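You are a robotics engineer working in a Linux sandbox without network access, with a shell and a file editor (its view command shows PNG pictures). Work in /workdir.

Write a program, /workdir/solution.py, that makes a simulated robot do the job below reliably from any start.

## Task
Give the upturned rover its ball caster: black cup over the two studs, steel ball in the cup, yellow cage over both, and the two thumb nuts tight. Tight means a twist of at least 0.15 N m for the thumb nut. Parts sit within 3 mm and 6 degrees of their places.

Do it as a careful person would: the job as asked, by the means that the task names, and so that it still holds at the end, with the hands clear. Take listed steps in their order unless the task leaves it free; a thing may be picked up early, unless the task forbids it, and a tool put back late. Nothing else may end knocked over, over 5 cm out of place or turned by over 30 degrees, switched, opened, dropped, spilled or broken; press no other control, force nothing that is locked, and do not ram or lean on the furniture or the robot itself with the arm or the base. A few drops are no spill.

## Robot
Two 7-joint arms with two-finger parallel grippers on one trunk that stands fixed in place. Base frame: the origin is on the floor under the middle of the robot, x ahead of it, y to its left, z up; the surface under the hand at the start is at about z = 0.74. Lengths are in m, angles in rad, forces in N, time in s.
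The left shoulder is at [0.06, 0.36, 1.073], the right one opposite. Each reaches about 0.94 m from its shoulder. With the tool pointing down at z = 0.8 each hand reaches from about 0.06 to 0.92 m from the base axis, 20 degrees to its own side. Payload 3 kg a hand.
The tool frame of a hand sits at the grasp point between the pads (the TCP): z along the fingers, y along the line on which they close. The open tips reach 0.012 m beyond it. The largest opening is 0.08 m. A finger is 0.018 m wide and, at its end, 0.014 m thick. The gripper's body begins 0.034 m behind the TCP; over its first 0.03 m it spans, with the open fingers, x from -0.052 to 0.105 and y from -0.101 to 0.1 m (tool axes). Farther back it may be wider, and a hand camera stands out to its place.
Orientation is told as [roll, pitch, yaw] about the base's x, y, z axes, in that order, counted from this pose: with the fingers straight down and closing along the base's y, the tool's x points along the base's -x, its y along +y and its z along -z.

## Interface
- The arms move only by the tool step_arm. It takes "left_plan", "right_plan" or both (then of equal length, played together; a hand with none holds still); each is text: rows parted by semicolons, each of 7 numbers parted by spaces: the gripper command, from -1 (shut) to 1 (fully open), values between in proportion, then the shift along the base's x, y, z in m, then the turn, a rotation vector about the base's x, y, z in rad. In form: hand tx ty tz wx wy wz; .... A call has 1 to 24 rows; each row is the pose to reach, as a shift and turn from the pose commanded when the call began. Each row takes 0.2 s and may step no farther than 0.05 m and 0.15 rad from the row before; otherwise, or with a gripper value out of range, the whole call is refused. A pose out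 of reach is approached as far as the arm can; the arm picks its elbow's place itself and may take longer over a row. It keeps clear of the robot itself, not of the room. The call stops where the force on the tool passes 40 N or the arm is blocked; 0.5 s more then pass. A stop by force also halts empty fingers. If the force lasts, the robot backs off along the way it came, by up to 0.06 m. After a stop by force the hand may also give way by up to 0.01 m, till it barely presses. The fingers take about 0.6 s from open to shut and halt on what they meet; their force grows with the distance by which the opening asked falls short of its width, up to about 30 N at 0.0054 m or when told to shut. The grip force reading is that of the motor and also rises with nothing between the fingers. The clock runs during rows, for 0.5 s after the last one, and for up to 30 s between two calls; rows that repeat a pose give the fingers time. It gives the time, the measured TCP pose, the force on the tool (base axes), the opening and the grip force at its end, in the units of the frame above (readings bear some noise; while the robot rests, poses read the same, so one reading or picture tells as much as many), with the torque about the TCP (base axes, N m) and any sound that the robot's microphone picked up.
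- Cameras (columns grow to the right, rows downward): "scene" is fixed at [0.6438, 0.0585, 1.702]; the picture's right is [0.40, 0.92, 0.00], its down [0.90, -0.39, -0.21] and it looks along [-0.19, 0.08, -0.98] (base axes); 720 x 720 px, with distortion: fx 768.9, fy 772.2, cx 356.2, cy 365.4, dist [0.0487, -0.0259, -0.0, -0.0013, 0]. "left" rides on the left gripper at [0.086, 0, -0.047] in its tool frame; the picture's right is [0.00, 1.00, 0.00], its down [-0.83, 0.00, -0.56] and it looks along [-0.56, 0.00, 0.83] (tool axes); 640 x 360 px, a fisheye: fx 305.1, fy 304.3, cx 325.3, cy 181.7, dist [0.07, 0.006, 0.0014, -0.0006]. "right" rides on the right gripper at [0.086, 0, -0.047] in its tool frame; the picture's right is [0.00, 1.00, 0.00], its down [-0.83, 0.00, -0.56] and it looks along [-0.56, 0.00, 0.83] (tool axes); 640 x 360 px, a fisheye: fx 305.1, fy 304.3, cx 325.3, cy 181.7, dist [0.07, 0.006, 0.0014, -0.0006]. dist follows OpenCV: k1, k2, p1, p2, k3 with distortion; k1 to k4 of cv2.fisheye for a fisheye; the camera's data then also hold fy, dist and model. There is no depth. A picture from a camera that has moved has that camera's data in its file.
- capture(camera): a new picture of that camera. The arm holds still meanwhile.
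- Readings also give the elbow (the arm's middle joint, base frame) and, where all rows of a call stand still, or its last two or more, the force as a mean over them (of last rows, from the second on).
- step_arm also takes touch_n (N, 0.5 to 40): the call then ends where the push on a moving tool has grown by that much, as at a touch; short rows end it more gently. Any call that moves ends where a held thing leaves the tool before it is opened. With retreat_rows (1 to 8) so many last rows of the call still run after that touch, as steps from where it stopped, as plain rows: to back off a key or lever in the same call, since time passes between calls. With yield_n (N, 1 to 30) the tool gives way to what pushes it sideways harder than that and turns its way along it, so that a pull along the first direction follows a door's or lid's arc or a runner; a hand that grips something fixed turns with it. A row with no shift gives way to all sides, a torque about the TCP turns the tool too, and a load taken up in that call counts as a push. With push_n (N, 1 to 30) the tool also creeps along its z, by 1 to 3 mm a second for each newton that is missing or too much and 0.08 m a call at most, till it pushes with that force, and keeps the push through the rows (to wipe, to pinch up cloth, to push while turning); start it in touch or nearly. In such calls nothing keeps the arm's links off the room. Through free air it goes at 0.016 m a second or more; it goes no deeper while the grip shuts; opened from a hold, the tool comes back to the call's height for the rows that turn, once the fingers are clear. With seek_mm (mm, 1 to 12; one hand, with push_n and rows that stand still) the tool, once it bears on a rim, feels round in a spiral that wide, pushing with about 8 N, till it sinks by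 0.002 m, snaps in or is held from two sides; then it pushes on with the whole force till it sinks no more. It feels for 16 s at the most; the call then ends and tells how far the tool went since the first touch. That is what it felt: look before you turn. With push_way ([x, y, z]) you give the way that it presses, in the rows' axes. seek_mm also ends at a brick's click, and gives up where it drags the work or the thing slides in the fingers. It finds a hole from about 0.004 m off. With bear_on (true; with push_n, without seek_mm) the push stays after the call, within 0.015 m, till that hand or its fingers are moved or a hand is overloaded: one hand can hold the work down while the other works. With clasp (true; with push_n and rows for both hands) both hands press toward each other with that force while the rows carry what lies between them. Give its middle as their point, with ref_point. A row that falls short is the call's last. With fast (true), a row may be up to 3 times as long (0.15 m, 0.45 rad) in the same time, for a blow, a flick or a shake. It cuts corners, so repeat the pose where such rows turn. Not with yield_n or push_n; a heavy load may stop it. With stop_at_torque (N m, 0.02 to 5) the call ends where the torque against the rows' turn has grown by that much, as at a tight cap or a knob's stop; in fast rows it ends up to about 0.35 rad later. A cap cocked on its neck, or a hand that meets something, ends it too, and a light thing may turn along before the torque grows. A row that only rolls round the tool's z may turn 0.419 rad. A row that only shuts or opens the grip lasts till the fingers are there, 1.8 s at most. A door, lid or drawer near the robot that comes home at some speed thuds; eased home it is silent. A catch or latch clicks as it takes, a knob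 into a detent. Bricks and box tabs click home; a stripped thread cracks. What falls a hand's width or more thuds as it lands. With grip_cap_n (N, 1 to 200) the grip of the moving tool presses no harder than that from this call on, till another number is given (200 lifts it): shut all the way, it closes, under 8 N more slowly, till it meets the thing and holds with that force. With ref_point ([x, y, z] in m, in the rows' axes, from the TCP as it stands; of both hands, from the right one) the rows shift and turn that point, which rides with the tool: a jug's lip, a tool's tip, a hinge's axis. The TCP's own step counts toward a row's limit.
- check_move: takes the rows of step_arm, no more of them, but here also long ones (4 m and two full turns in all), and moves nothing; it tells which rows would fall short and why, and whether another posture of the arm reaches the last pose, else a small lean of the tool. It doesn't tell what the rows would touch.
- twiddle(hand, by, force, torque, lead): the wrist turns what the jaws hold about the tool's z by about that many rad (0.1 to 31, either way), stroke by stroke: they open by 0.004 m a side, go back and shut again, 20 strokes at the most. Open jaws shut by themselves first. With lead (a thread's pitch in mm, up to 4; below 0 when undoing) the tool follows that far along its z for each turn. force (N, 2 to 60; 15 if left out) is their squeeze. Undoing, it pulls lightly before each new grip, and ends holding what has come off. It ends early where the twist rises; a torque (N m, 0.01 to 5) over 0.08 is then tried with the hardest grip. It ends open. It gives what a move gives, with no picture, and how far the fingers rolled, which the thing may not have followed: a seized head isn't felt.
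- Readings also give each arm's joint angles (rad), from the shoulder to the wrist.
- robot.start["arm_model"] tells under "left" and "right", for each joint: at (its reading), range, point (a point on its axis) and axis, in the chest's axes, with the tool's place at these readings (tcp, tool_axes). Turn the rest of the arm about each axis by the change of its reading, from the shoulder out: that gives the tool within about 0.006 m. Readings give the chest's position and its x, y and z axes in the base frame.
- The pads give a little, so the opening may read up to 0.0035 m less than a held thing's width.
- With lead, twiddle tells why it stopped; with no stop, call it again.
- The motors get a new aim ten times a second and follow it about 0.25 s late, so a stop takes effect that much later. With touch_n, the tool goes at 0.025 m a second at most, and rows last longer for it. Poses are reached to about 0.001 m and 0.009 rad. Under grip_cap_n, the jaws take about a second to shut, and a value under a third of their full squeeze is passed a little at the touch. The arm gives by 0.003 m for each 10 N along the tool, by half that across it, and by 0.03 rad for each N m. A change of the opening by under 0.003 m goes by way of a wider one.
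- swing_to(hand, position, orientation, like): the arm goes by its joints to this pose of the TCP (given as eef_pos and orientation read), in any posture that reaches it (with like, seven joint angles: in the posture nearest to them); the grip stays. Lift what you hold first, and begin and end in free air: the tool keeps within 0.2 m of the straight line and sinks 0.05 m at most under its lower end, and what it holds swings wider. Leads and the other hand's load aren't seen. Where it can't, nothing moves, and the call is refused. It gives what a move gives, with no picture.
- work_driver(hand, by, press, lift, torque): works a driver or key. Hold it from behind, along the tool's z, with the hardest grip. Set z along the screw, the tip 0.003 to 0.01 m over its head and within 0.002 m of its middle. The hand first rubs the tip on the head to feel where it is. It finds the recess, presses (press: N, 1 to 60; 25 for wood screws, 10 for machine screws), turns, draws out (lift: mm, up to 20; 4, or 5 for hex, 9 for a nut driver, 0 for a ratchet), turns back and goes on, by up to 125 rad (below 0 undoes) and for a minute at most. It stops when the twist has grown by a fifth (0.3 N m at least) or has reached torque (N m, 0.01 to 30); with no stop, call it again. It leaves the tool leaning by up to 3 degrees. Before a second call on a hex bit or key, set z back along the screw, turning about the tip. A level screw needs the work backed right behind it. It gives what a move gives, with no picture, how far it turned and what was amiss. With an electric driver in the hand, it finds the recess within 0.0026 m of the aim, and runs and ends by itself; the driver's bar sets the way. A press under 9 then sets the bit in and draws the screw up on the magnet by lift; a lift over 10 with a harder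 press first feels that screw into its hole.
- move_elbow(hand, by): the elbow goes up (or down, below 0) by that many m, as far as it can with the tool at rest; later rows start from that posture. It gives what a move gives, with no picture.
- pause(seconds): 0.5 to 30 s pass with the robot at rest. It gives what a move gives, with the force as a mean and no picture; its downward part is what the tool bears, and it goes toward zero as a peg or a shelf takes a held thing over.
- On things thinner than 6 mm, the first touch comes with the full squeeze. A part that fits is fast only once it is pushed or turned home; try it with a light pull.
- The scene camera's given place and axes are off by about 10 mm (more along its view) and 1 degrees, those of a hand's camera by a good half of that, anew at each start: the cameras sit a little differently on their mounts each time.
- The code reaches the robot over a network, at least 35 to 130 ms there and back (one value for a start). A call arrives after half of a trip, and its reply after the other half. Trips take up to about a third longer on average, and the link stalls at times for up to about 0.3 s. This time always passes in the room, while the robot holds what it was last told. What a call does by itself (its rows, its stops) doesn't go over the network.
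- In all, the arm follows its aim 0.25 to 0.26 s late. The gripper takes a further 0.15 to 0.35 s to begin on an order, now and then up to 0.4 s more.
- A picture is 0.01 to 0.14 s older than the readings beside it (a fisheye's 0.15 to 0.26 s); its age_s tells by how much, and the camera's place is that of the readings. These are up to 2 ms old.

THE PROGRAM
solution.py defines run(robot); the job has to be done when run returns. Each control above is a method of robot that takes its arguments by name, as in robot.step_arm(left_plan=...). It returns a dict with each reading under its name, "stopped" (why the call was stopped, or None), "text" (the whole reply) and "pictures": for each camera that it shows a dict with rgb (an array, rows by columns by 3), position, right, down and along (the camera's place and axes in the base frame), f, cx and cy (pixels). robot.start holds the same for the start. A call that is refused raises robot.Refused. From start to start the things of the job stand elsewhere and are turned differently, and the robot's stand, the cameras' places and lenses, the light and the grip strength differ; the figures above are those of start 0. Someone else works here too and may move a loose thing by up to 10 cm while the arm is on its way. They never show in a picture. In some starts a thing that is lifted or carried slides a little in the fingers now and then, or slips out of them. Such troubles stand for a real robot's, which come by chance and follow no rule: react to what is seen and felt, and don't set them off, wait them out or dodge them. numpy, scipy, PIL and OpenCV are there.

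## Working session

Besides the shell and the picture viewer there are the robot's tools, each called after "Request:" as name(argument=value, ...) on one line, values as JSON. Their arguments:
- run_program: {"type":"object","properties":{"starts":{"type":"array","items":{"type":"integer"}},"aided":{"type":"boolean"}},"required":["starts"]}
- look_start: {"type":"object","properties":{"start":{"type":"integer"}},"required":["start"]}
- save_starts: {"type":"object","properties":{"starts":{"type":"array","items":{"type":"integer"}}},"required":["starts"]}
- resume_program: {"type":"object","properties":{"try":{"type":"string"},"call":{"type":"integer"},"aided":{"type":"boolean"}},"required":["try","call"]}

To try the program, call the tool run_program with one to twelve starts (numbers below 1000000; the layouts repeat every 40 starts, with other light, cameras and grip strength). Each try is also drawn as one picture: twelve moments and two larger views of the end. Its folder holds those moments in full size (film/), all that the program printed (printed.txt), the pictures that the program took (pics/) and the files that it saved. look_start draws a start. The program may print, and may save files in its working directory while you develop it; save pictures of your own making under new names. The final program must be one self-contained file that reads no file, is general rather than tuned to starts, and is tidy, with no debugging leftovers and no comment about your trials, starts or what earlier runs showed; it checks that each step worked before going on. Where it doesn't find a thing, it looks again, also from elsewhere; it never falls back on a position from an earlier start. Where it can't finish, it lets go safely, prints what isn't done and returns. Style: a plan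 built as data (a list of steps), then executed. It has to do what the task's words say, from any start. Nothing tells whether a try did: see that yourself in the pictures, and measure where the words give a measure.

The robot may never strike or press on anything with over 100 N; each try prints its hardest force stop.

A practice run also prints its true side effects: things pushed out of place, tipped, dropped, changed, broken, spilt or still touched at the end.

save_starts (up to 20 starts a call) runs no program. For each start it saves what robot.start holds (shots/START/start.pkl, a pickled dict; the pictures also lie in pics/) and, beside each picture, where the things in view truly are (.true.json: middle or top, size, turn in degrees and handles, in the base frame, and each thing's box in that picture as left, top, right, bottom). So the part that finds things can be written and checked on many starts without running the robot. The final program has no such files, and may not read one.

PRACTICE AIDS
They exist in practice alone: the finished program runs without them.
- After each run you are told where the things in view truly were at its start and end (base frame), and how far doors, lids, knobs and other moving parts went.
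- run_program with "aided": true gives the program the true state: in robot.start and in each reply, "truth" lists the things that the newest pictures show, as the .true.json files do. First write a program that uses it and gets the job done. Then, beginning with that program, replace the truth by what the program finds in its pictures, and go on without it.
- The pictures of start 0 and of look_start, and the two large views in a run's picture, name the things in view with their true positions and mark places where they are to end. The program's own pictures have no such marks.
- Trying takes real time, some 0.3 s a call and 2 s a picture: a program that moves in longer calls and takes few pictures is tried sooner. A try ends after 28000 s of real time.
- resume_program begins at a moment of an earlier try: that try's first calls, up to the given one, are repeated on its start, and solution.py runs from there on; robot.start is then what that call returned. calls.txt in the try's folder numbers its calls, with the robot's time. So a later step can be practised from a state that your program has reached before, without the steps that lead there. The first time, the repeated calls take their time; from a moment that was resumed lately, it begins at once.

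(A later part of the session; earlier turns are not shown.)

Request:
run_program(starts=[1012,1013,1014,1015,1016,1017,1018,1019,1020,1021,1022,1023])

```text
start 1012: the program ran to its end; ended at 965 s after 547 calls; force stops 0; side effects: none; picture: runs/049_start1012/film.png
truly, at the start (base frame, m): upturned rover middle [0.834, -0.15, 0.787], turned 98.0 degrees; caster cup middle [0.859, 0.225, 0.757], turned -85.0 degrees; steel ball middle [0.729, 0.137, 0.762], turned 15.0 degrees; caster cage middle [0.77, 0.217, 0.763], turned -85.0 degrees; thumb nut middle [0.809, 0.124, 0.751], turned 31.0 degrees; thumb nut middle [0.796, 0.006, 0.746], turned -21.0 degrees; eject button middle [0.941, 0.521, 1.014], slid to -0.0 (shut 0.0, open 0.002); caster parts board middle [0.815, 0.181, 0.745], turned -85.0 degrees
truly, at the end (base frame, m): upturned rover middle [0.826, -0.157, 0.787], turned 94.0 degrees; caster cup middle [0.882, -0.152, 0.802], turned -85.0 degrees; steel ball middle [0.882, -0.152, 0.822], turned -29.0 degrees; caster cage middle [0.882, -0.152, 0.814], turned -85.0 degrees; thumb nut middle [0.878, -0.101, 0.808], turned 71.0 degrees; thumb nut middle [0.886, -0.205, 0.808], turned 106.0 degrees
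truly, parts that move: eject button slides from 0 (shut) to 2 (open) mm: -0 at the start, -0 to -0 on the way, -0 at the end; main mouse second button slides from 0 (shut) to 1 (open) mm: -0 at the start, -0 to -0 on the way, -0 at the end; main mouse wheel turns from 0 (shut) to 360 (open) degrees: -0 at the start, -0 to -0 on the way, -0 at the end
find the rover and the parts
put the cup over the studs
  the cup is not where it was
put the ball in the cup
put the cage over both
put the first nut on its stud
tighten the first nut
  the first nut holds against 0.39 N m, 0.2 mm above the cage
put the second nut on its stud
  the nut slipped out
tighten the second nut
  the second nut holds against 0.28 N m, -0.1 mm above the cage
let go
leave the rover where it stood
take the hands away
The caster is fitted and both nuts are tight.

start 1013: the program ran to its end; ended at 765 s after 434 calls; force stops 0; side effects: none; picture: runs/049_start1013/film.png
truly, at the start (base frame, m): upturned rover middle [0.725, -0.155, 0.787], turned -92.0 degrees; caster cup middle [0.783, 0.108, 0.757], turned -96.0 degrees; steel ball middle [0.787, 0.031, 0.758], turned 130.0 degrees; caster cage middle [0.694, 0.142, 0.763], turned -90.0 degrees; thumb nut middle [0.688, -0.005, 0.751], turned -118.0 degrees; thumb nut middle [0.606, 0.082, 0.746], turned -153.0 degrees; caster parts board middle [0.736, 0.102, 0.745], turned -90.0 degrees; nine-hole beam middle [0.86, -0.36, 0.745], turned -28.0 degrees; model wheel middle [0.894, -0.2, 0.755], turned -58.0 degrees; wheels tray middle [0.92, -0.2, 0.76], turned -90.0 degrees
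truly, at the end (base frame, m): upturned rover middle [0.724, -0.153, 0.787], turned -91.0 degrees; caster cup middle [0.669, -0.152, 0.802], turned -91.0 degrees; steel ball middle [0.669, -0.152, 0.822], turned 3.0 degrees; caster cage middle [0.668, -0.152, 0.814], turned -91.0 degrees; thumb nut middle [0.669, -0.1, 0.808], turned -139.0 degrees; thumb nut middle [0.667, -0.204, 0.808], turned 169.0 degrees
truly, parts that move: main mouse second button slides from 0 (shut) to 1 (open) mm: -0 at the start, -0 to -0 on the way, -0 at the end
find the rover and the parts
put the cup over the studs
  the cup slipped out
put the ball in the cup
put the cage over both
  the cage is not where it was
put the first nut on its stud
tighten the first nut
  the first nut holds against 0.27 N m, 0.0 mm above the cage
put the second nut on its stud
tighten the second nut
  the second nut holds against 0.35 N m, 0.2 mm above the cage
let go
leave the rover where it stood
take the hands away
The caster is fitted and both nuts are tight.

start 1014: the program ran to its end; ended at 880 s after 509 calls; force stops 0; side effects: none; picture: runs/049_start1014/film.png
truly, at the start (base frame, m): upturned rover middle [0.793, -0.176, 0.787], turned 4.0 degrees; caster cup middle [0.838, 0.25, 0.757], turned -90.0 degrees; steel ball middle [0.736, -0.019, 0.753], turned -38.0 degrees; caster cage middle [0.757, 0.241, 0.763], turned -90.0 degrees; thumb nut middle [0.854, -0.047, 0.746], turned 48.0 degrees; thumb nut middle [0.668, 0.041, 0.746], turned 36.0 degrees; caster parts board middle [0.79, 0.21, 0.745], turned -90.0 degrees; forty-tooth gear middle [0.98, 0.129, 0.747], turned -126.0 degrees; twenty-four-tooth gear middle [0.98, 0.07, 0.747], turned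 -50.0 degrees
truly, at the end (base frame, m): upturned rover middle [0.787, -0.186, 0.787], turned 1.0 degrees; caster cup middle [0.789, -0.242, 0.802], turned 2.0 degrees; steel ball middle [0.789, -0.242, 0.822], turned 128.0 degrees; caster cage middle [0.789, -0.243, 0.814], turned 2.0 degrees; thumb nut middle [0.736, -0.244, 0.808], turned -103.0 degrees; thumb nut middle [0.84, -0.241, 0.808], turned 17.0 degrees
truly, parts that move: generator crank turns from 0 (shut) to 360 (open) degrees: -0 at the start, -0 to -0 on the way, -0 at the end; top drawer slides from 0 (shut) to 380 (open) mm: 0 at the start, 0 to 0 on the way, 0 at the end; main mouse second button slides from 0 (shut) to 1 (open) mm: -0 at the start, -0 to -0 on the way, -0 at the end; main mouse wheel turns from 0 (shut) to 360 (open) degrees: -0 at the start, -0 to -0 on the way, -0 at the end; main mouse main button slides from 0 (shut) to 1 (open) mm: -0 at the start, -0 to -0 on the way, -0 at the end; tower power button slides from 0 (shut) to 2 (open) mm: -0 at the start, -0 to -0 on the way, -0 at the end; middle drawer slides from 0 (shut) to 380 (open) mm: 0 at the start, 0 to 0 on the way, 0 at the end; generator pinion turns from 0 (shut) to 360 (open) degrees: 0 at the start, 0 to 0 on the way, 0 at the end
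find the rover and the parts
put the cup over the studs
put the ball in the cup
put the cage over both
put the first nut on its stud
tighten the first nut
  the first nut holds against 0.23 N m, 0.0 mm above the cage
put the second nut on its stud
tighten the second nut
  the second nut holds against 0.19 N m, 0.0 mm above the cage
let go
leave the rover where it stood
take the hands away
The caster is fitted and both nuts are tight.

start 1015: the program ran to its end; ended at 558 s after 307 calls; force stops 0; side effects: none; picture: runs/049_start1015/film.png
truly, at the start (base frame, m): upturned rover middle [0.635, -0.131, 0.787], turned 135.0 degrees; caster cup middle [0.688, 0.2, 0.757], turned -90.0 degrees; steel ball middle [0.755, 0.256, 0.753], turned -10.0 degrees; caster cage middle [0.612, 0.147, 0.763], turned -85.0 degrees; thumb nut middle [0.773, 0.209, 0.746], turned -171.0 degrees; thumb nut middle [0.523, 0.155, 0.746], turned 54.0 degrees; caster parts board middle [0.64, 0.16, 0.745], turned -90.0 degrees; programming lead plug middle [0.782, 0.569, 0.968], turned -90.0 degrees; memory stick middle [0.784, 0.334, 0.744], turned -70.0 degrees; disc tray middle [0.858, 0.532, 1.036], slid to 0.0 (shut 0.0, open 0.14)
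truly, at the end (base frame, m): upturned rover middle [0.636, -0.132, 0.787], turned 135.0 degrees; caster cup middle [0.675, -0.092, 0.802], turned 135.0 degrees; steel ball middle [0.675, -0.092, 0.822], turned -131.0 degrees; caster cage middle [0.676, -0.092, 0.814], turned 135.0 degrees; thumb nut middle [0.639, -0.056, 0.808], turned 133.0 degrees; thumb nut middle [0.712, -0.129, 0.808], turned 166.0 degrees; main mouse middle [0.666, 0.524, 0.761], turned -48.0 degrees; hard mouse pad middle [0.637, 0.543, 0.741], turned -87.0 degrees
truly, parts that move: disc tray slides from 0 (shut) to 140 (open) mm: 0 at the start, 0 to 0 on the way, 0 at the end; main mouse main button slides from 0 (shut) to 1 (open) mm: -0 at the start, -0 to -0 on the way, -0 at the end; main mouse second button slides from 0 (shut) to 1 (open) mm: -0 at the start, -0 to -0 on the way, -0 at the end; tower power button slides from 0 (shut) to 2 (open) mm: -0 at the start, -0 to -0 on the way, -0 at the end
find the rover and the parts
put the cup over the studs
put the ball in the cup
put the cage over both
put the first nut on its stud
tighten the first nut
  the first nut holds against 0.36 N m, -0.2 mm above the cage
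put the second nut on its stud
tighten the second nut
  the second nut holds against 0.38 N m, -0.0 mm above the cage
let go
leave the rover where it stood
take the hands away
The caster is fitted and both nuts are tight.

start 1016: the program ran to its end; ended at 704 s after 409 calls; force stops 0; side effects: none; picture: runs/049_start1016/film.png
truly, at the start (base frame, m): upturned rover middle [0.632, -0.167, 0.787], turned 100.0 degrees; caster cup middle [0.755, 0.224, 0.752], turned 87.0 degrees; steel ball middle [0.505, 0.207, 0.753], turned -43.0 degrees; caster cage middle [0.651, 0.233, 0.763], turned 4.0 degrees; thumb nut middle [0.588, -0.013, 0.746], turned 121.0 degrees; thumb nut middle [0.652, -0.006, 0.746], turned -101.0 degrees; eject button middle [0.791, 0.521, 1.014], slid to -0.0 (shut 0.0, open 0.002); caster parts board middle [0.64, 0.21, 0.745], turned -90.0 degrees; disc tray middle [0.858, 0.582, 1.036], slid to 0.0 (shut 0.0, open 0.14); programming lead plug middle [0.782, 0.619, 0.968], turned -90.0 degrees; nine-hole beam middle [0.81, -0.31, 0.745], turned -28.0 degrees; memory stick middle [0.784, 0.384, 0.744], turned -70.0 degrees; fifteen-hole beam middle [0.828, 0.284, 0.749], turned -88.0 degrees; model wheel middle [0.844, -0.15, 0.755], turned -58.0 degrees
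truly, at the end (base frame, m): upturned rover middle [0.632, -0.167, 0.787], turned 101.0 degrees; caster cup middle [0.688, -0.156, 0.802], turned 101.0 degrees; steel ball middle [0.688, -0.156, 0.822], turned 30.0 degrees; caster cage middle [0.688, -0.156, 0.814], turned 101.0 degrees; thumb nut middle [0.697, -0.208, 0.808], turned -96.0 degrees; thumb nut middle [0.678, -0.106, 0.808], turned -99.0 degrees
truly, parts that move: eject button slides from 0 (shut) to 2 (open) mm: -0 at the start, -0 to -0 on the way, -0 at the end; disc tray slides from 0 (shut) to 140 (open) mm: 0 at the start, 0 to 0 on the way, 0 at the end; generator crank turns from 0 (shut) to 360 (open) degrees: -0 at the start, -0 to -0 on the way, -0 at the end; main mouse second button slides from 0 (shut) to 1 (open) mm: -0 at the start, -0 to -0 on the way, -0 at the end; main mouse wheel turns from 0 (shut) to 360 (open) degrees: -0 at the start, -0 to -0 on the way, -0 at the end
find the rover and the parts
put the cup over the studs
put the ball in the cup
put the cage over both
put the first nut on its stud
tighten the first nut
  the first nut holds against 0.29 N m, 0.0 mm above the cage
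put the second nut on its stud
tighten the second nut
  the second nut holds against 0.29 N m, 0.2 mm above the cage
let go
leave the rover where it stood
take the hands away
The caster is fitted and both nuts are tight.

start 1017: the program ran to its end; ended at 669 s after 394 calls; force stops 0; side effects: none; picture: runs/049_start1017/film.png
truly, at the start (base frame, m): upturned rover middle [0.691, -0.193, 0.787], turned -76.0 degrees; caster cup middle [0.714, 0.279, 0.757], turned -93.0 degrees; steel ball middle [0.596, 0.189, 0.758], turned 175.0 degrees; caster cage middle [0.624, 0.284, 0.763], turned -93.0 degrees; thumb nut middle [0.642, 0.062, 0.746], turned -101.0 degrees; thumb nut middle [0.716, -0.003, 0.746], turned -158.0 degrees; caster parts board middle [0.664, 0.242, 0.745], turned -93.0 degrees; forty-tooth gear middle [0.88, 0.129, 0.747], turned -126.0 degrees; eject button middle [0.841, 0.521, 1.014], slid to -0.0 (shut 0.0, open 0.002); fifteen-hole beam middle [0.878, 0.284, 0.749], turned -88.0 degrees; twenty-four-tooth gear middle [0.88, 0.07, 0.747], turned -50.0 degrees; gears tray middle [0.91, 0.07, 0.76], turned -90.0 degrees; memory stick middle [0.834, 0.384, 0.744], turned -70.0 degrees; eleven-hole beam middle [0.906, 0.29, 0.749], turned -91.0 degrees; thirty-six-tooth gear middle [0.88, 0.011, 0.747], turned -78.0 degrees; beams tray middle [0.92, 0.29, 0.76], turned -90.0 degrees
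truly, at the end (base frame, m): upturned rover middle [0.688, -0.193, 0.787], turned -76.0 degrees; caster cup middle [0.634, -0.207, 0.802], turned -76.0 degrees; steel ball middle [0.634, -0.207, 0.822], turned -171.0 degrees; caster cage middle [0.634, -0.207, 0.814], turned -76.0 degrees; thumb nut middle [0.647, -0.257, 0.808], turned -124.0 degrees; thumb nut middle [0.622, -0.156, 0.808], turned -165.0 degrees
truly, parts that move: eject button slides from 0 (shut) to 2 (open) mm: -0 at the start, -0 to -0 on the way, -0 at the end; generator crank turns from 0 (shut) to 360 (open) degrees: -0 at the start, -0 to -0 on the way, -0 at the end; top drawer slides from 0 (shut) to 380 (open) mm: 0 at the start, 0 to 0 on the way, 0 at the end; main mouse second button slides from 0 (shut) to 1 (open) mm: -0 at the start, -0 to -0 on the way, -0 at the end; tower power button slides from 0 (shut) to 2 (open) mm: -0 at the start, -0 to -0 on the way, -0 at the end; main mouse wheel turns from 0 (shut) to 360 (open) degrees: -0 at the start, -0 to -0 on the way, -0 at the end; main mouse main button slides from 0 (shut) to 1 (open) mm: -0 at the start, -0 to -0 on the way, -0 at the end
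find the rover and the parts
put the cup over the studs
  the cup is not where it was
put the ball in the cup
put the cage over both
put the first nut on its stud
tighten the first nut
  the first nut holds against 0.29 N m, 0.0 mm above the cage
put the second nut on its stud
tighten the second nut
  the second nut holds against 0.27 N m, 0.2 mm above the cage
let go
leave the rover where it stood
take the hands away
The caster is fitted and both nuts are tight.

start 1018: the program ran to its end; ended at 578 s after 315 calls; force stops 0; side effects: none; picture: runs/049_start1018/film.png
truly, at the start (base frame, m): upturned rover middle [0.582, -0.136, 0.787], turned -157.0 degrees; caster cup middle [0.646, 0.201, 0.757], turned -91.0 degrees; steel ball middle [0.671, 0.094, 0.758], turned 148.0 degrees; caster cage middle [0.556, 0.203, 0.763], turned -91.0 degrees; thumb nut middle [0.472, 0.09, 0.746], turned 134.0 degrees; thumb nut middle [0.472, 0.281, 0.746], turned 8.0 degrees; caster parts board middle [0.598, 0.162, 0.745], turned -91.0 degrees; memory stick middle [0.734, 0.334, 0.744], turned -70.0 degrees; fifteen-hole beam middle [0.778, 0.234, 0.749], turned -88.0 degrees; eleven-hole beam middle [0.806, 0.24, 0.749], turned -91.0 degrees; beams tray middle [0.82, 0.24, 0.76], turned -90.0 degrees; thirteen-hole beam middle [0.834, 0.249, 0.749], turned -91.0 degrees; programming lead plug middle [0.732, 0.569, 0.968], turned -90.0 degrees; forty-tooth gear middle [0.78, 0.079, 0.747], turned -126.0 degrees; tower power button middle [0.741, 0.53, 0.854], slid to -0.0 (shut 0.0, open 0.002); disc tray middle [0.808, 0.532, 1.036], slid to 0.0 (shut 0.0, open 0.14)
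truly, at the end (base frame, m): upturned rover middle [0.584, -0.135, 0.787], turned -158.0 degrees; caster cup middle [0.563, -0.083, 0.802], turned 22.0 degrees; steel ball middle [0.563, -0.083, 0.822], turned -9.0 degrees; caster cage middle [0.563, -0.083, 0.814], turned -158.0 degrees; thumb nut middle [0.612, -0.064, 0.808], turned -34.0 degrees; thumb nut middle [0.516, -0.102, 0.808], turned -179.0 degrees; main mouse middle [0.616, 0.524, 0.761], turned -48.0 degrees; hard mouse pad middle [0.587, 0.543, 0.741], turned -87.0 degrees; main mouse second button middle [0.646, 0.531, 0.767], slid to -0.0 (shut 0.0, open 0.001); tower power button middle [0.741, 0.53, 0.854], slid to -0.0 (shut 0.0, open 0.002)
truly, parts that move: tower power button slides from 0 (shut) to 2 (open) mm: -0 at the start, -0 to -0 on the way, -0 at the end; disc tray slides from 0 (shut) to 140 (open) mm: 0 at the start, 0 to 0 on the way, 0 at the end; main mouse main button slides from 0 (shut) to 1 (open) mm: -0 at the start, -0 to -0 on the way, -0 at the end; main mouse wheel turns from 0 (shut) to 360 (open) degrees: -0 at the start, -0 to -0 on the way, -0 at the end; main mouse second button slides from 0 (shut) to 1 (open) mm: -0 at the start, -0 to -0 on the way, -0 at the end
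find the rover and the parts
put the cup over the studs
put the ball in the cup
put the cage over both
put the first nut on its stud
tighten the first nut
  the first nut holds against 0.25 N m, 0.1 mm above the cage
put the second nut on its stud
tighten the second nut
  the second nut holds against 0.27 N m, 0.1 mm above the cage
let go
leave the rover where it stood
take the hands away
The caster is fitted and both nuts are tight.

start 1019: the program ran to its end; ended at 580 s after 352 calls; force stops 0; side effects: none; picture: runs/049_start1019/film.png
truly, at the start (base frame, m): upturned rover middle [0.698, -0.016, 0.787], turned 151.0 degrees; caster cup middle [0.704, 0.307, 0.757], turned -54.0 degrees; steel ball middle [0.807, 0.317, 0.753], turned -75.0 degrees; caster cage middle [0.574, 0.252, 0.758], turned 92.0 degrees; thumb nut middle [0.701, 0.177, 0.751], turned -123.0 degrees; thumb nut middle [0.76, 0.197, 0.751], turned 13.0 degrees; caster parts board middle [0.69, 0.26, 0.745], turned -90.0 degrees; model wheel middle [0.894, -0.1, 0.755], turned -58.0 degrees; nine-hole beam middle [0.86, -0.26, 0.745], turned -28.0 degrees; wheels tray middle [0.92, -0.1, 0.76], turned -90.0 degrees; model wheel middle [0.946, -0.16, 0.755], turned -62.0 degrees; thirty-six-tooth gear middle [0.88, 0.061, 0.747], turned -78.0 degrees; model wheel middle [0.946, -0.04, 0.755], turned -52.0 degrees; thirty-six-tooth gear middle [0.89, -0.34, 0.743], turned -90.0 degrees; twenty-four-tooth gear middle [0.88, 0.12, 0.747], turned -50.0 degrees; memory stick middle [0.834, 0.434, 0.744], turned -70.0 degrees
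truly, at the end (base frame, m): upturned rover middle [0.697, -0.017, 0.787], turned 150.0 degrees; caster cup middle [0.725, 0.032, 0.802], turned -30.0 degrees; steel ball middle [0.725, 0.032, 0.822], turned 166.0 degrees; caster cage middle [0.726, 0.032, 0.814], turned -30.0 degrees; thumb nut middle [0.77, 0.006, 0.808], turned -123.0 degrees; thumb nut middle [0.68, 0.058, 0.808], turned -28.0 degrees
truly, parts that move: main mouse second button slides from 0 (shut) to 1 (open) mm: -0 at the start, -0 to -0 on the way, -0 at the end; main mouse wheel turns from 0 (shut) to 360 (open) degrees: -0 at the start, -0 to -0 on the way, -0 at the end; main mouse main button slides from 0 (shut) to 1 (open) mm: -0 at the start, -0 to -0 on the way, -0 at the end
find the rover and the parts
put the cup over the studs
put the ball in the cup
put the cage over both
put the first nut on its stud
tighten the first nut
  the first nut holds against 0.24 N m, 0.0 mm above the cage
put the second nut on its stud
  the nut is not where it was
tighten the second nut
  the second nut holds against 0.21 N m, 0.1 mm above the cage
let go
leave the rover where it stood
take the hands away
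The caster is fitted and both nuts are tight.

start 1020: the program ran to its end; ended at 834 s after 466 calls; force stops 0; side effects: none; picture: runs/049_start1020/film.png
truly, at the start (base frame, m): upturned rover middle [0.778, -0.176, 0.787], turned -80.0 degrees; caster cup middle [0.817, 0.163, 0.757], turned -84.0 degrees; steel ball middle [0.638, 0.135, 0.753], turned -71.0 degrees; caster cage middle [0.723, 0.178, 0.763], turned -84.0 degrees; thumb nut middle [0.638, -0.103, 0.746], turned 85.0 degrees; thumb nut middle [0.623, 0.209, 0.746], turned 164.0 degrees; caster parts board middle [0.774, 0.118, 0.745], turned -84.0 degrees; memory stick middle [0.884, 0.334, 0.744], turned -70.0 degrees; fifteen-hole beam middle [0.928, 0.234, 0.749], turned -88.0 degrees; main mouse middle [0.766, 0.524, 0.761], turned -48.0 degrees
truly, at the end (base frame, m): upturned rover middle [0.775, -0.174, 0.787], turned -83.0 degrees; caster cup middle [0.72, -0.181, 0.802], turned -83.0 degrees; steel ball middle [0.72, -0.181, 0.822], turned -64.0 degrees; caster cage middle [0.72, -0.181, 0.814], turned -83.0 degrees; thumb nut middle [0.726, -0.232, 0.808], turned -96.0 degrees; thumb nut middle [0.713, -0.129, 0.808], turned 114.0 degrees
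truly, parts that move: main mouse second button slides from 0 (shut) to 1 (open) mm: -0 at the start, -0 to -0 on the way, -0 at the end; main mouse wheel turns from 0 (shut) to 360 (open) degrees: -0 at the start, -0 to -0 on the way, -0 at the end; main mouse main button slides from 0 (shut) to 1 (open) mm: -0 at the start, -0 to -0 on the way, -0 at the end
find the rover and the parts
put the cup over the studs
put the ball in the cup
put the cage over both
put the first nut on its stud
  the nut slipped out
tighten the first nut
  the first nut holds against 0.27 N m, 0.2 mm above the cage
put the second nut on its stud
tighten the second nut
  the second nut holds against 0.25 N m, 0.1 mm above the cage
let go
leave the rover where it stood
take the hands away
The caster is fitted and both nuts are tight.

start 1021: the program ran to its end; ended at 708 s after 433 calls; force stops 0; side effects: none; picture: runs/049_start1021/film.png
truly, at the start (base frame, m): upturned rover middle [0.634, -0.087, 0.787], turned -89.0 degrees; caster cup middle [0.567, 0.294, 0.757], turned -29.0 degrees; steel ball middle [0.545, 0.137, 0.758], turned 108.0 degrees; caster cage middle [0.713, 0.25, 0.758], turned -88.0 degrees; thumb nut middle [0.499, -0.058, 0.746], turned -93.0 degrees; thumb nut middle [0.627, 0.186, 0.751], turned 61.0 degrees; caster parts board middle [0.573, 0.225, 0.745], turned -88.0 degrees; nine-hole beam middle [0.76, -0.31, 0.745], turned -28.0 degrees; eject button middle [0.741, 0.521, 1.014], slid to -0.0 (shut 0.0, open 0.002); model wheel middle [0.794, -0.15, 0.755], turned -58.0 degrees; wheels tray middle [0.82, -0.15, 0.76], turned -90.0 degrees; model wheel middle [0.846, -0.21, 0.755], turned -62.0 degrees; thirty-six-tooth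 gear middle [0.79, -0.39, 0.743], turned -90.0 degrees; memory stick middle [0.734, 0.384, 0.744], turned -70.0 degrees; fifteen-hole beam middle [0.778, 0.284, 0.749], turned -88.0 degrees; model wheel middle [0.846, -0.09, 0.755], turned -52.0 degrees
truly, at the end (base frame, m): upturned rover middle [0.634, -0.085, 0.787], turned -91.0 degrees; caster cup middle [0.578, -0.084, 0.802], turned -91.0 degrees; steel ball middle [0.578, -0.084, 0.822], turned 166.0 degrees; caster cage middle [0.578, -0.084, 0.814], turned -91.0 degrees; thumb nut middle [0.579, -0.032, 0.808], turned -2.0 degrees; thumb nut middle [0.578, -0.136, 0.808], turned -4.0 degrees; main mouse middle [0.616, 0.574, 0.761], turned -48.0 degrees; hard mouse pad middle [0.587, 0.593, 0.741], turned -87.0 degrees; caster parts board middle [0.573, 0.226, 0.745], turned -88.0 degrees; main mouse main button middle [0.627, 0.603, 0.767], slid to -0.0 (shut 0.0, open 0.001); main mouse wheel middle [0.637, 0.593, 0.767], turned to -0.0 degrees (shut 0.0, open 360.0); main mouse second button middle [0.646, 0.581, 0.767], slid to -0.0 (shut 0.0, open 0.001)
truly, parts that move: eject button slides from 0 (shut) to 2 (open) mm: -0 at the start, -0 to -0 on the way, -0 at the end; main mouse main button slides from 0 (shut) to 1 (open) mm: -0 at the start, -0 to -0 on the way, -0 at the end; main mouse wheel turns from 0 (shut) to 360 (open) degrees: -0 at the start, -0 to -0 on the way, -0 at the end; main mouse second button slides from 0 (shut) to 1 (open) mm: -0 at the start, -0 to -0 on the way, -0 at the end; tower power button slides from 0 (shut) to 2 (open) mm: -0 at the start, -0 to -0 on the way, -0 at the end
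find the rover and the parts
put the cup over the studs
  the cup is not where it was
put the ball in the cup
put the cage over both
put the first nut on its stud
tighten the first nut
  the first nut holds against 0.21 N m, 0.1 mm above the cage
put the second nut on its stud
tighten the second nut
  the second nut holds against 0.24 N m, 0.1 mm above the cage
let go
leave the rover where it stood
take the hands away
The caster is fitted and both nuts are tight.

start 1022: the program ran to its end; ended at 766 s after 434 calls; force stops 0; side effects: none; picture: runs/049_start1022/film.png
truly, at the start (base frame, m): upturned rover middle [0.602, -0.111, 0.787], turned -13.0 degrees; caster cup middle [0.65, 0.27, 0.757], turned -90.0 degrees; steel ball middle [0.702, 0.059, 0.753], turned -97.0 degrees; caster cage middle [0.548, 0.25, 0.763], turned -90.0 degrees; thumb nut middle [0.468, 0.136, 0.746], turned 158.0 degrees; thumb nut middle [0.493, 0.359, 0.746], turned -53.0 degrees; eject button middle [0.741, 0.521, 1.014], slid to -0.0 (shut 0.0, open 0.002); disc tray middle [0.808, 0.582, 1.036], slid to 0.0 (shut 0.0, open 0.14); programming lead plug middle [0.731, 0.619, 0.968], turned -90.0 degrees; caster parts board middle [0.59, 0.21, 0.745], turned -90.0 degrees; tower power button middle [0.741, 0.58, 0.854], slid to -0.0 (shut 0.0, open 0.002); memory stick middle [0.734, 0.384, 0.744], turned -70.0 degrees; model wheel middle [0.794, -0.15, 0.755], turned -58.0 degrees; nine-hole beam middle [0.76, -0.31, 0.745], turned -28.0 degrees; fifteen-hole beam middle [0.778, 0.284, 0.749], turned -88.0 degrees; wheels tray middle [0.82, -0.15, 0.76], turned -90.0 degrees
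truly, at the end (base frame, m): upturned rover middle [0.595, -0.113, 0.787], turned -16.0 degrees; caster cup middle [0.58, -0.168, 0.802], turned -16.0 degrees; steel ball middle [0.58, -0.168, 0.822], turned -54.0 degrees; caster cage middle [0.58, -0.167, 0.814], turned -16.0 degrees; thumb nut middle [0.53, -0.152, 0.808], turned 121.0 degrees; thumb nut middle [0.629, -0.182, 0.808], turned -36.0 degrees; main mouse middle [0.616, 0.574, 0.761], turned -48.0 degrees; hard mouse pad middle [0.587, 0.593, 0.741], turned -87.0 degrees; main mouse second button middle [0.646, 0.581, 0.767], slid to -0.0 (shut 0.0, open 0.001)
truly, parts that move: eject button slides from 0 (shut) to 2 (open) mm: -0 at the start, -0 to -0 on the way, -0 at the end; disc tray slides from 0 (shut) to 140 (open) mm: 0 at the start, 0 to 0 on the way, 0 at the end; tower power button slides from 0 (shut) to 2 (open) mm: -0 at the start, -0 to -0 on the way, -0 at the end; main mouse main button slides from 0 (shut) to 1 (open) mm: -0 at the start, -0 to -0 on the way, -0 at the end; main mouse wheel turns from 0 (shut) to 360 (open) degrees: -0 at the start, -0 to -0 on the way, -0 at the end; main mouse second button slides from 0 (shut) to 1 (open) mm: -0 at the start, -0 to -0 on the way, -0 at the end
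find the rover and the parts
put the cup over the studs
  no cup is to be seen
  the fingers shut to 0 mm on the cup
put the ball in the cup
put the cage over both
put the first nut on its stud
tighten the first nut
  the first nut holds against 0.29 N m, -0.1 mm above the cage
put the second nut on its stud
tighten the second nut
  the second nut holds against 0.35 N m, 0.0 mm above the cage
let go
leave the rover where it stood
take the hands away
The caster is fitted and both nuts are tight.

start 1023: the program ran to its end; ended at 778 s after 436 calls; force stops 0; side effects: none; picture: runs/049_start1023/film.png
truly, at the start (base frame, m): upturned rover middle [0.675, -0.081, 0.787], turned 78.0 degrees; caster cup middle [0.759, 0.35, 0.752], turned -93.0 degrees; steel ball middle [0.756, 0.162, 0.753], turned -66.0 degrees; caster cage middle [0.666, 0.32, 0.763], turned 107.0 degrees; thumb nut middle [0.592, 0.374, 0.751], turned -123.0 degrees; thumb nut middle [0.534, 0.284, 0.746], turned 11.0 degrees; caster parts board middle [0.64, 0.26, 0.745], turned -90.0 degrees; eject button middle [0.791, 0.571, 1.014], slid to -0.0 (shut 0.0, open 0.002); fifteen-hole beam middle [0.828, 0.334, 0.749], turned -88.0 degrees; memory stick middle [0.784, 0.435, 0.744], turned -71.0 degrees; eleven-hole beam middle [0.856, 0.34, 0.749], turned -91.0 degrees; forty-tooth gear middle [0.83, 0.179, 0.747], turned -126.0 degrees; beams tray middle [0.87, 0.34, 0.76], turned -90.0 degrees; thirteen-hole beam middle [0.884, 0.349, 0.749], turned -91.0 degrees; nine-hole beam middle [0.81, -0.26, 0.745], turned -28.0 degrees; model wheel middle [0.844, -0.1, 0.755], turned -58.0 degrees
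truly, at the end (base frame, m): upturned rover middle [0.672, -0.083, 0.787], turned 76.0 degrees; caster cup middle [0.727, -0.096, 0.802], turned 76.0 degrees; steel ball middle [0.727, -0.096, 0.822], turned -20.0 degrees; caster cage middle [0.727, -0.096, 0.814], turned 76.0 degrees; thumb nut middle [0.739, -0.046, 0.808], turned 19.0 degrees; thumb nut middle [0.713, -0.147, 0.808], turned -36.0 degrees
truly, parts that move: eject button slides from 0 (shut) to 2 (open) mm: -0 at the start, -0 to -0 on the way, -0 at the end; tower power button slides from 0 (shut) to 2 (open) mm: -0 at the start, -0 to -0 on the way, -0 at the end; main mouse second button slides from 0 (shut) to 1 (open) mm: -0 at the start, -0 to -0 on the way, -0 at the end; main mouse wheel turns from 0 (shut) to 360 (open) degrees: -0 at the start, -0 to -0 on the way, -0 at the end; main mouse main button slides from 0 (shut) to 1 (open) mm: -0 at the start, -0 to -0 on the way, -0 at the end
find the rover and the parts
put the cup over the studs
put the ball in the cup
put the cage over both
put the first nut on its stud
tighten the first nut
  the first nut holds against 0.23 N m, -0.0 mm above the cage
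put the second nut on its stud
tighten the second nut
  the second nut holds against 0.25 N m, -0.0 mm above the cage
let go
leave the rover where it stood
take the hands away
The caster is fitted and both nuts are tight.
```

```bash
cd /workdir && md5sum solution.py && ls runs/049_start1022/pics/*.png | xargs -n1 basename | head -40 | tr '\n' ' '; grep -n capture runs/049_start1022/calls.txt | head -40 | tr '\n' ';'
```

```text
9f95a0dc4063c3197e471cd41ad0bef4  solution.py
000_left.png 000_right.png 000_scene.png 003_scene.png 007_right.png 011_right.png 014_right.png 018_right.png 022_right.png 025_right.png 030_left.png 034_left.png 038_left.png 041_left.png 045_left.png 049_left.png 054_right.png 056_scene.png 061_left.png 066_left.png 071_left.png 075_left.png 080_left.png 085_left.png 090_left.png 095_right.png 100_left.png 105_right.png 110_left.png 113_left.png 117_left.png 120_left.png 125_right.png 130_left.png 135_right.png 139_left.png 145_left.png 150_right.png 152_scene.png 155_left.png 3:3 4.9 s capture;6:6 12.6 s capture;9:9 16.9 s capture;12:12 21.3 s capture;15:15 25.4 s capture;18:18 29.9 s capture;21:21 33.2 s capture;25:25 42.2 s capture;28:28 46.9 s capture;31:31 50.9 s capture;34:34 54.3 s capture;37:37 58.4 s capture;40:40 62.3 s capture;44:44 70.6 s capture;46:46 74.4 s capture;50:50 80.0 s capture;54:54 85.2 s capture;58:58 90.2 s capture;62:62 94.1 s capture;66:66 99.9 s capture;70:70 105.6 s capture;74:74 110.6 s capture;78:78 117.5 s capture;82:82 125.5 s capture;86:86 134.2 s capture;90:90 143.2 s capture;93:93 146.8 s capture;96:96 150.3 s capture;99:99 153.5 s capture;103:103 162.6 s capture;107:107 171.5 s capture;111:111 179.6 s capture;115:115 188.8 s capture;120:120 195.6 s capture;124:124 206.1 s capture;126:126 210.9 s capture;129:129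 217.5 s capture;133:133 227.5 s capture;144:144 243.1 s capture;147:147 247.7 s capture;xargs: basename: terminated by signal 13
```

View /workdir/runs/049_start1022/film.png

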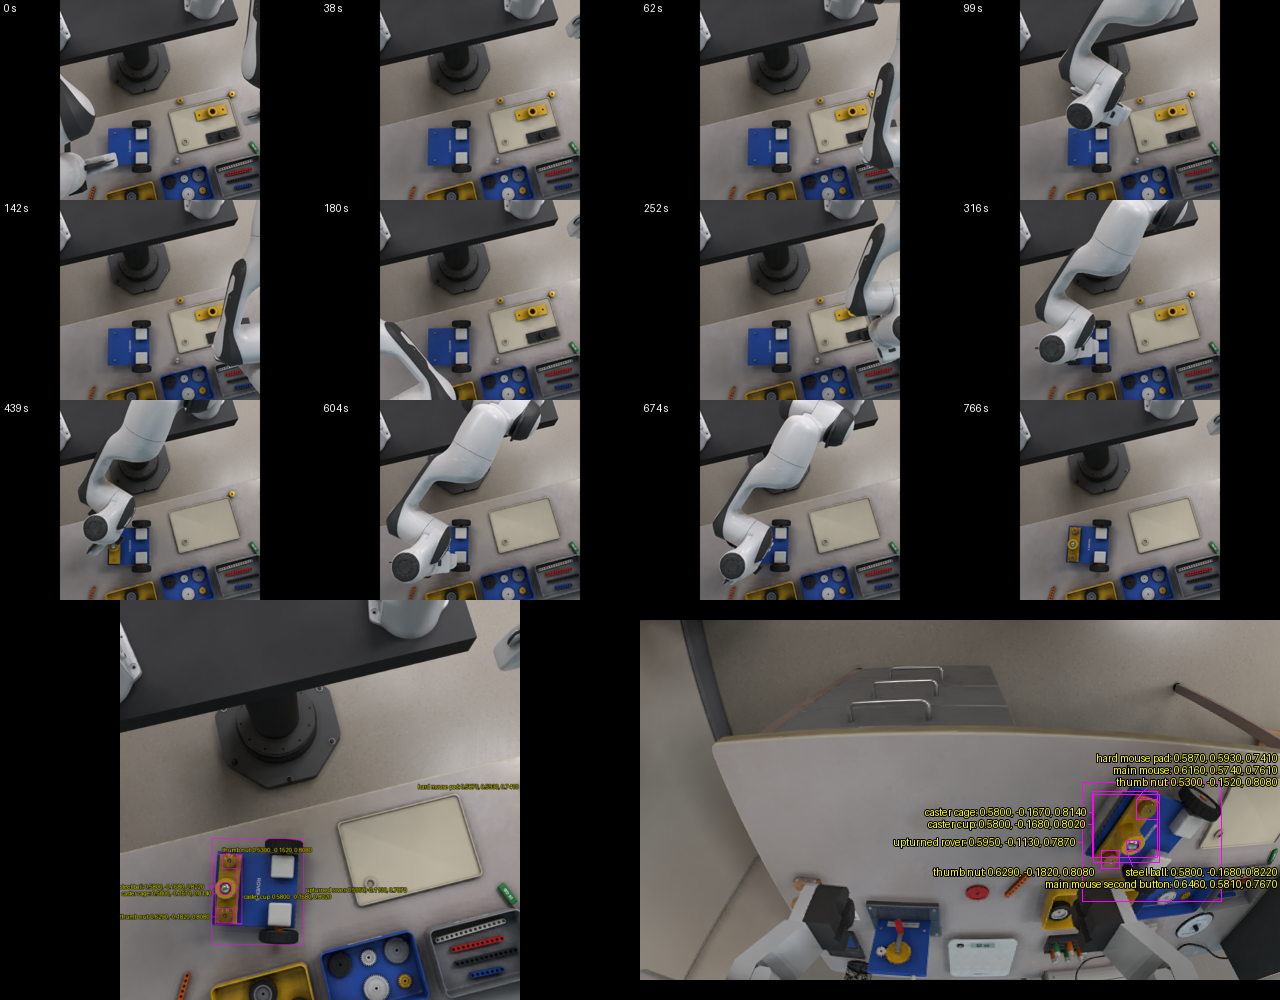

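```bash
cd /workdir; ls; md5sum solution.py; ls -d */049* */*/049* 2>/dev/null | head -20; cat dev/build.sh; cat dev/lg.sh
```

```text
dev
pics
runs
shots
solution.py
start0
9f95a0dc4063c3197e471cd41ad0bef4  solution.py
runs/049_start1012
runs/049_start1013
runs/049_start1014
runs/049_start1015
runs/049_start1016
runs/049_start1017
runs/049_start1018
runs/049_start1019
runs/049_start1020
runs/049_start1021
runs/049_start1022
runs/049_start1023
#!/bin/bash
cd /workdir
cat dev/src/*.py > solution.py
[ "$1" = final ] || cat dev/debug.py >> solution.py
python3 -c "import ast;ast.parse(open('solution.py').read())" && wc -l solution.py
#!/bin/bash
# compact log
sed -e 's/the force on the tool changed by as much as was asked.*/touch/' -e 's/the commanded pose.*//' -e 's/ sl 0.000//' -e 's/  */ /g' /workdir/runs/$1/log.txt | grep -v 'ground/recognise\|calibrate/recognise' | cut -c1-${2:-170}
```

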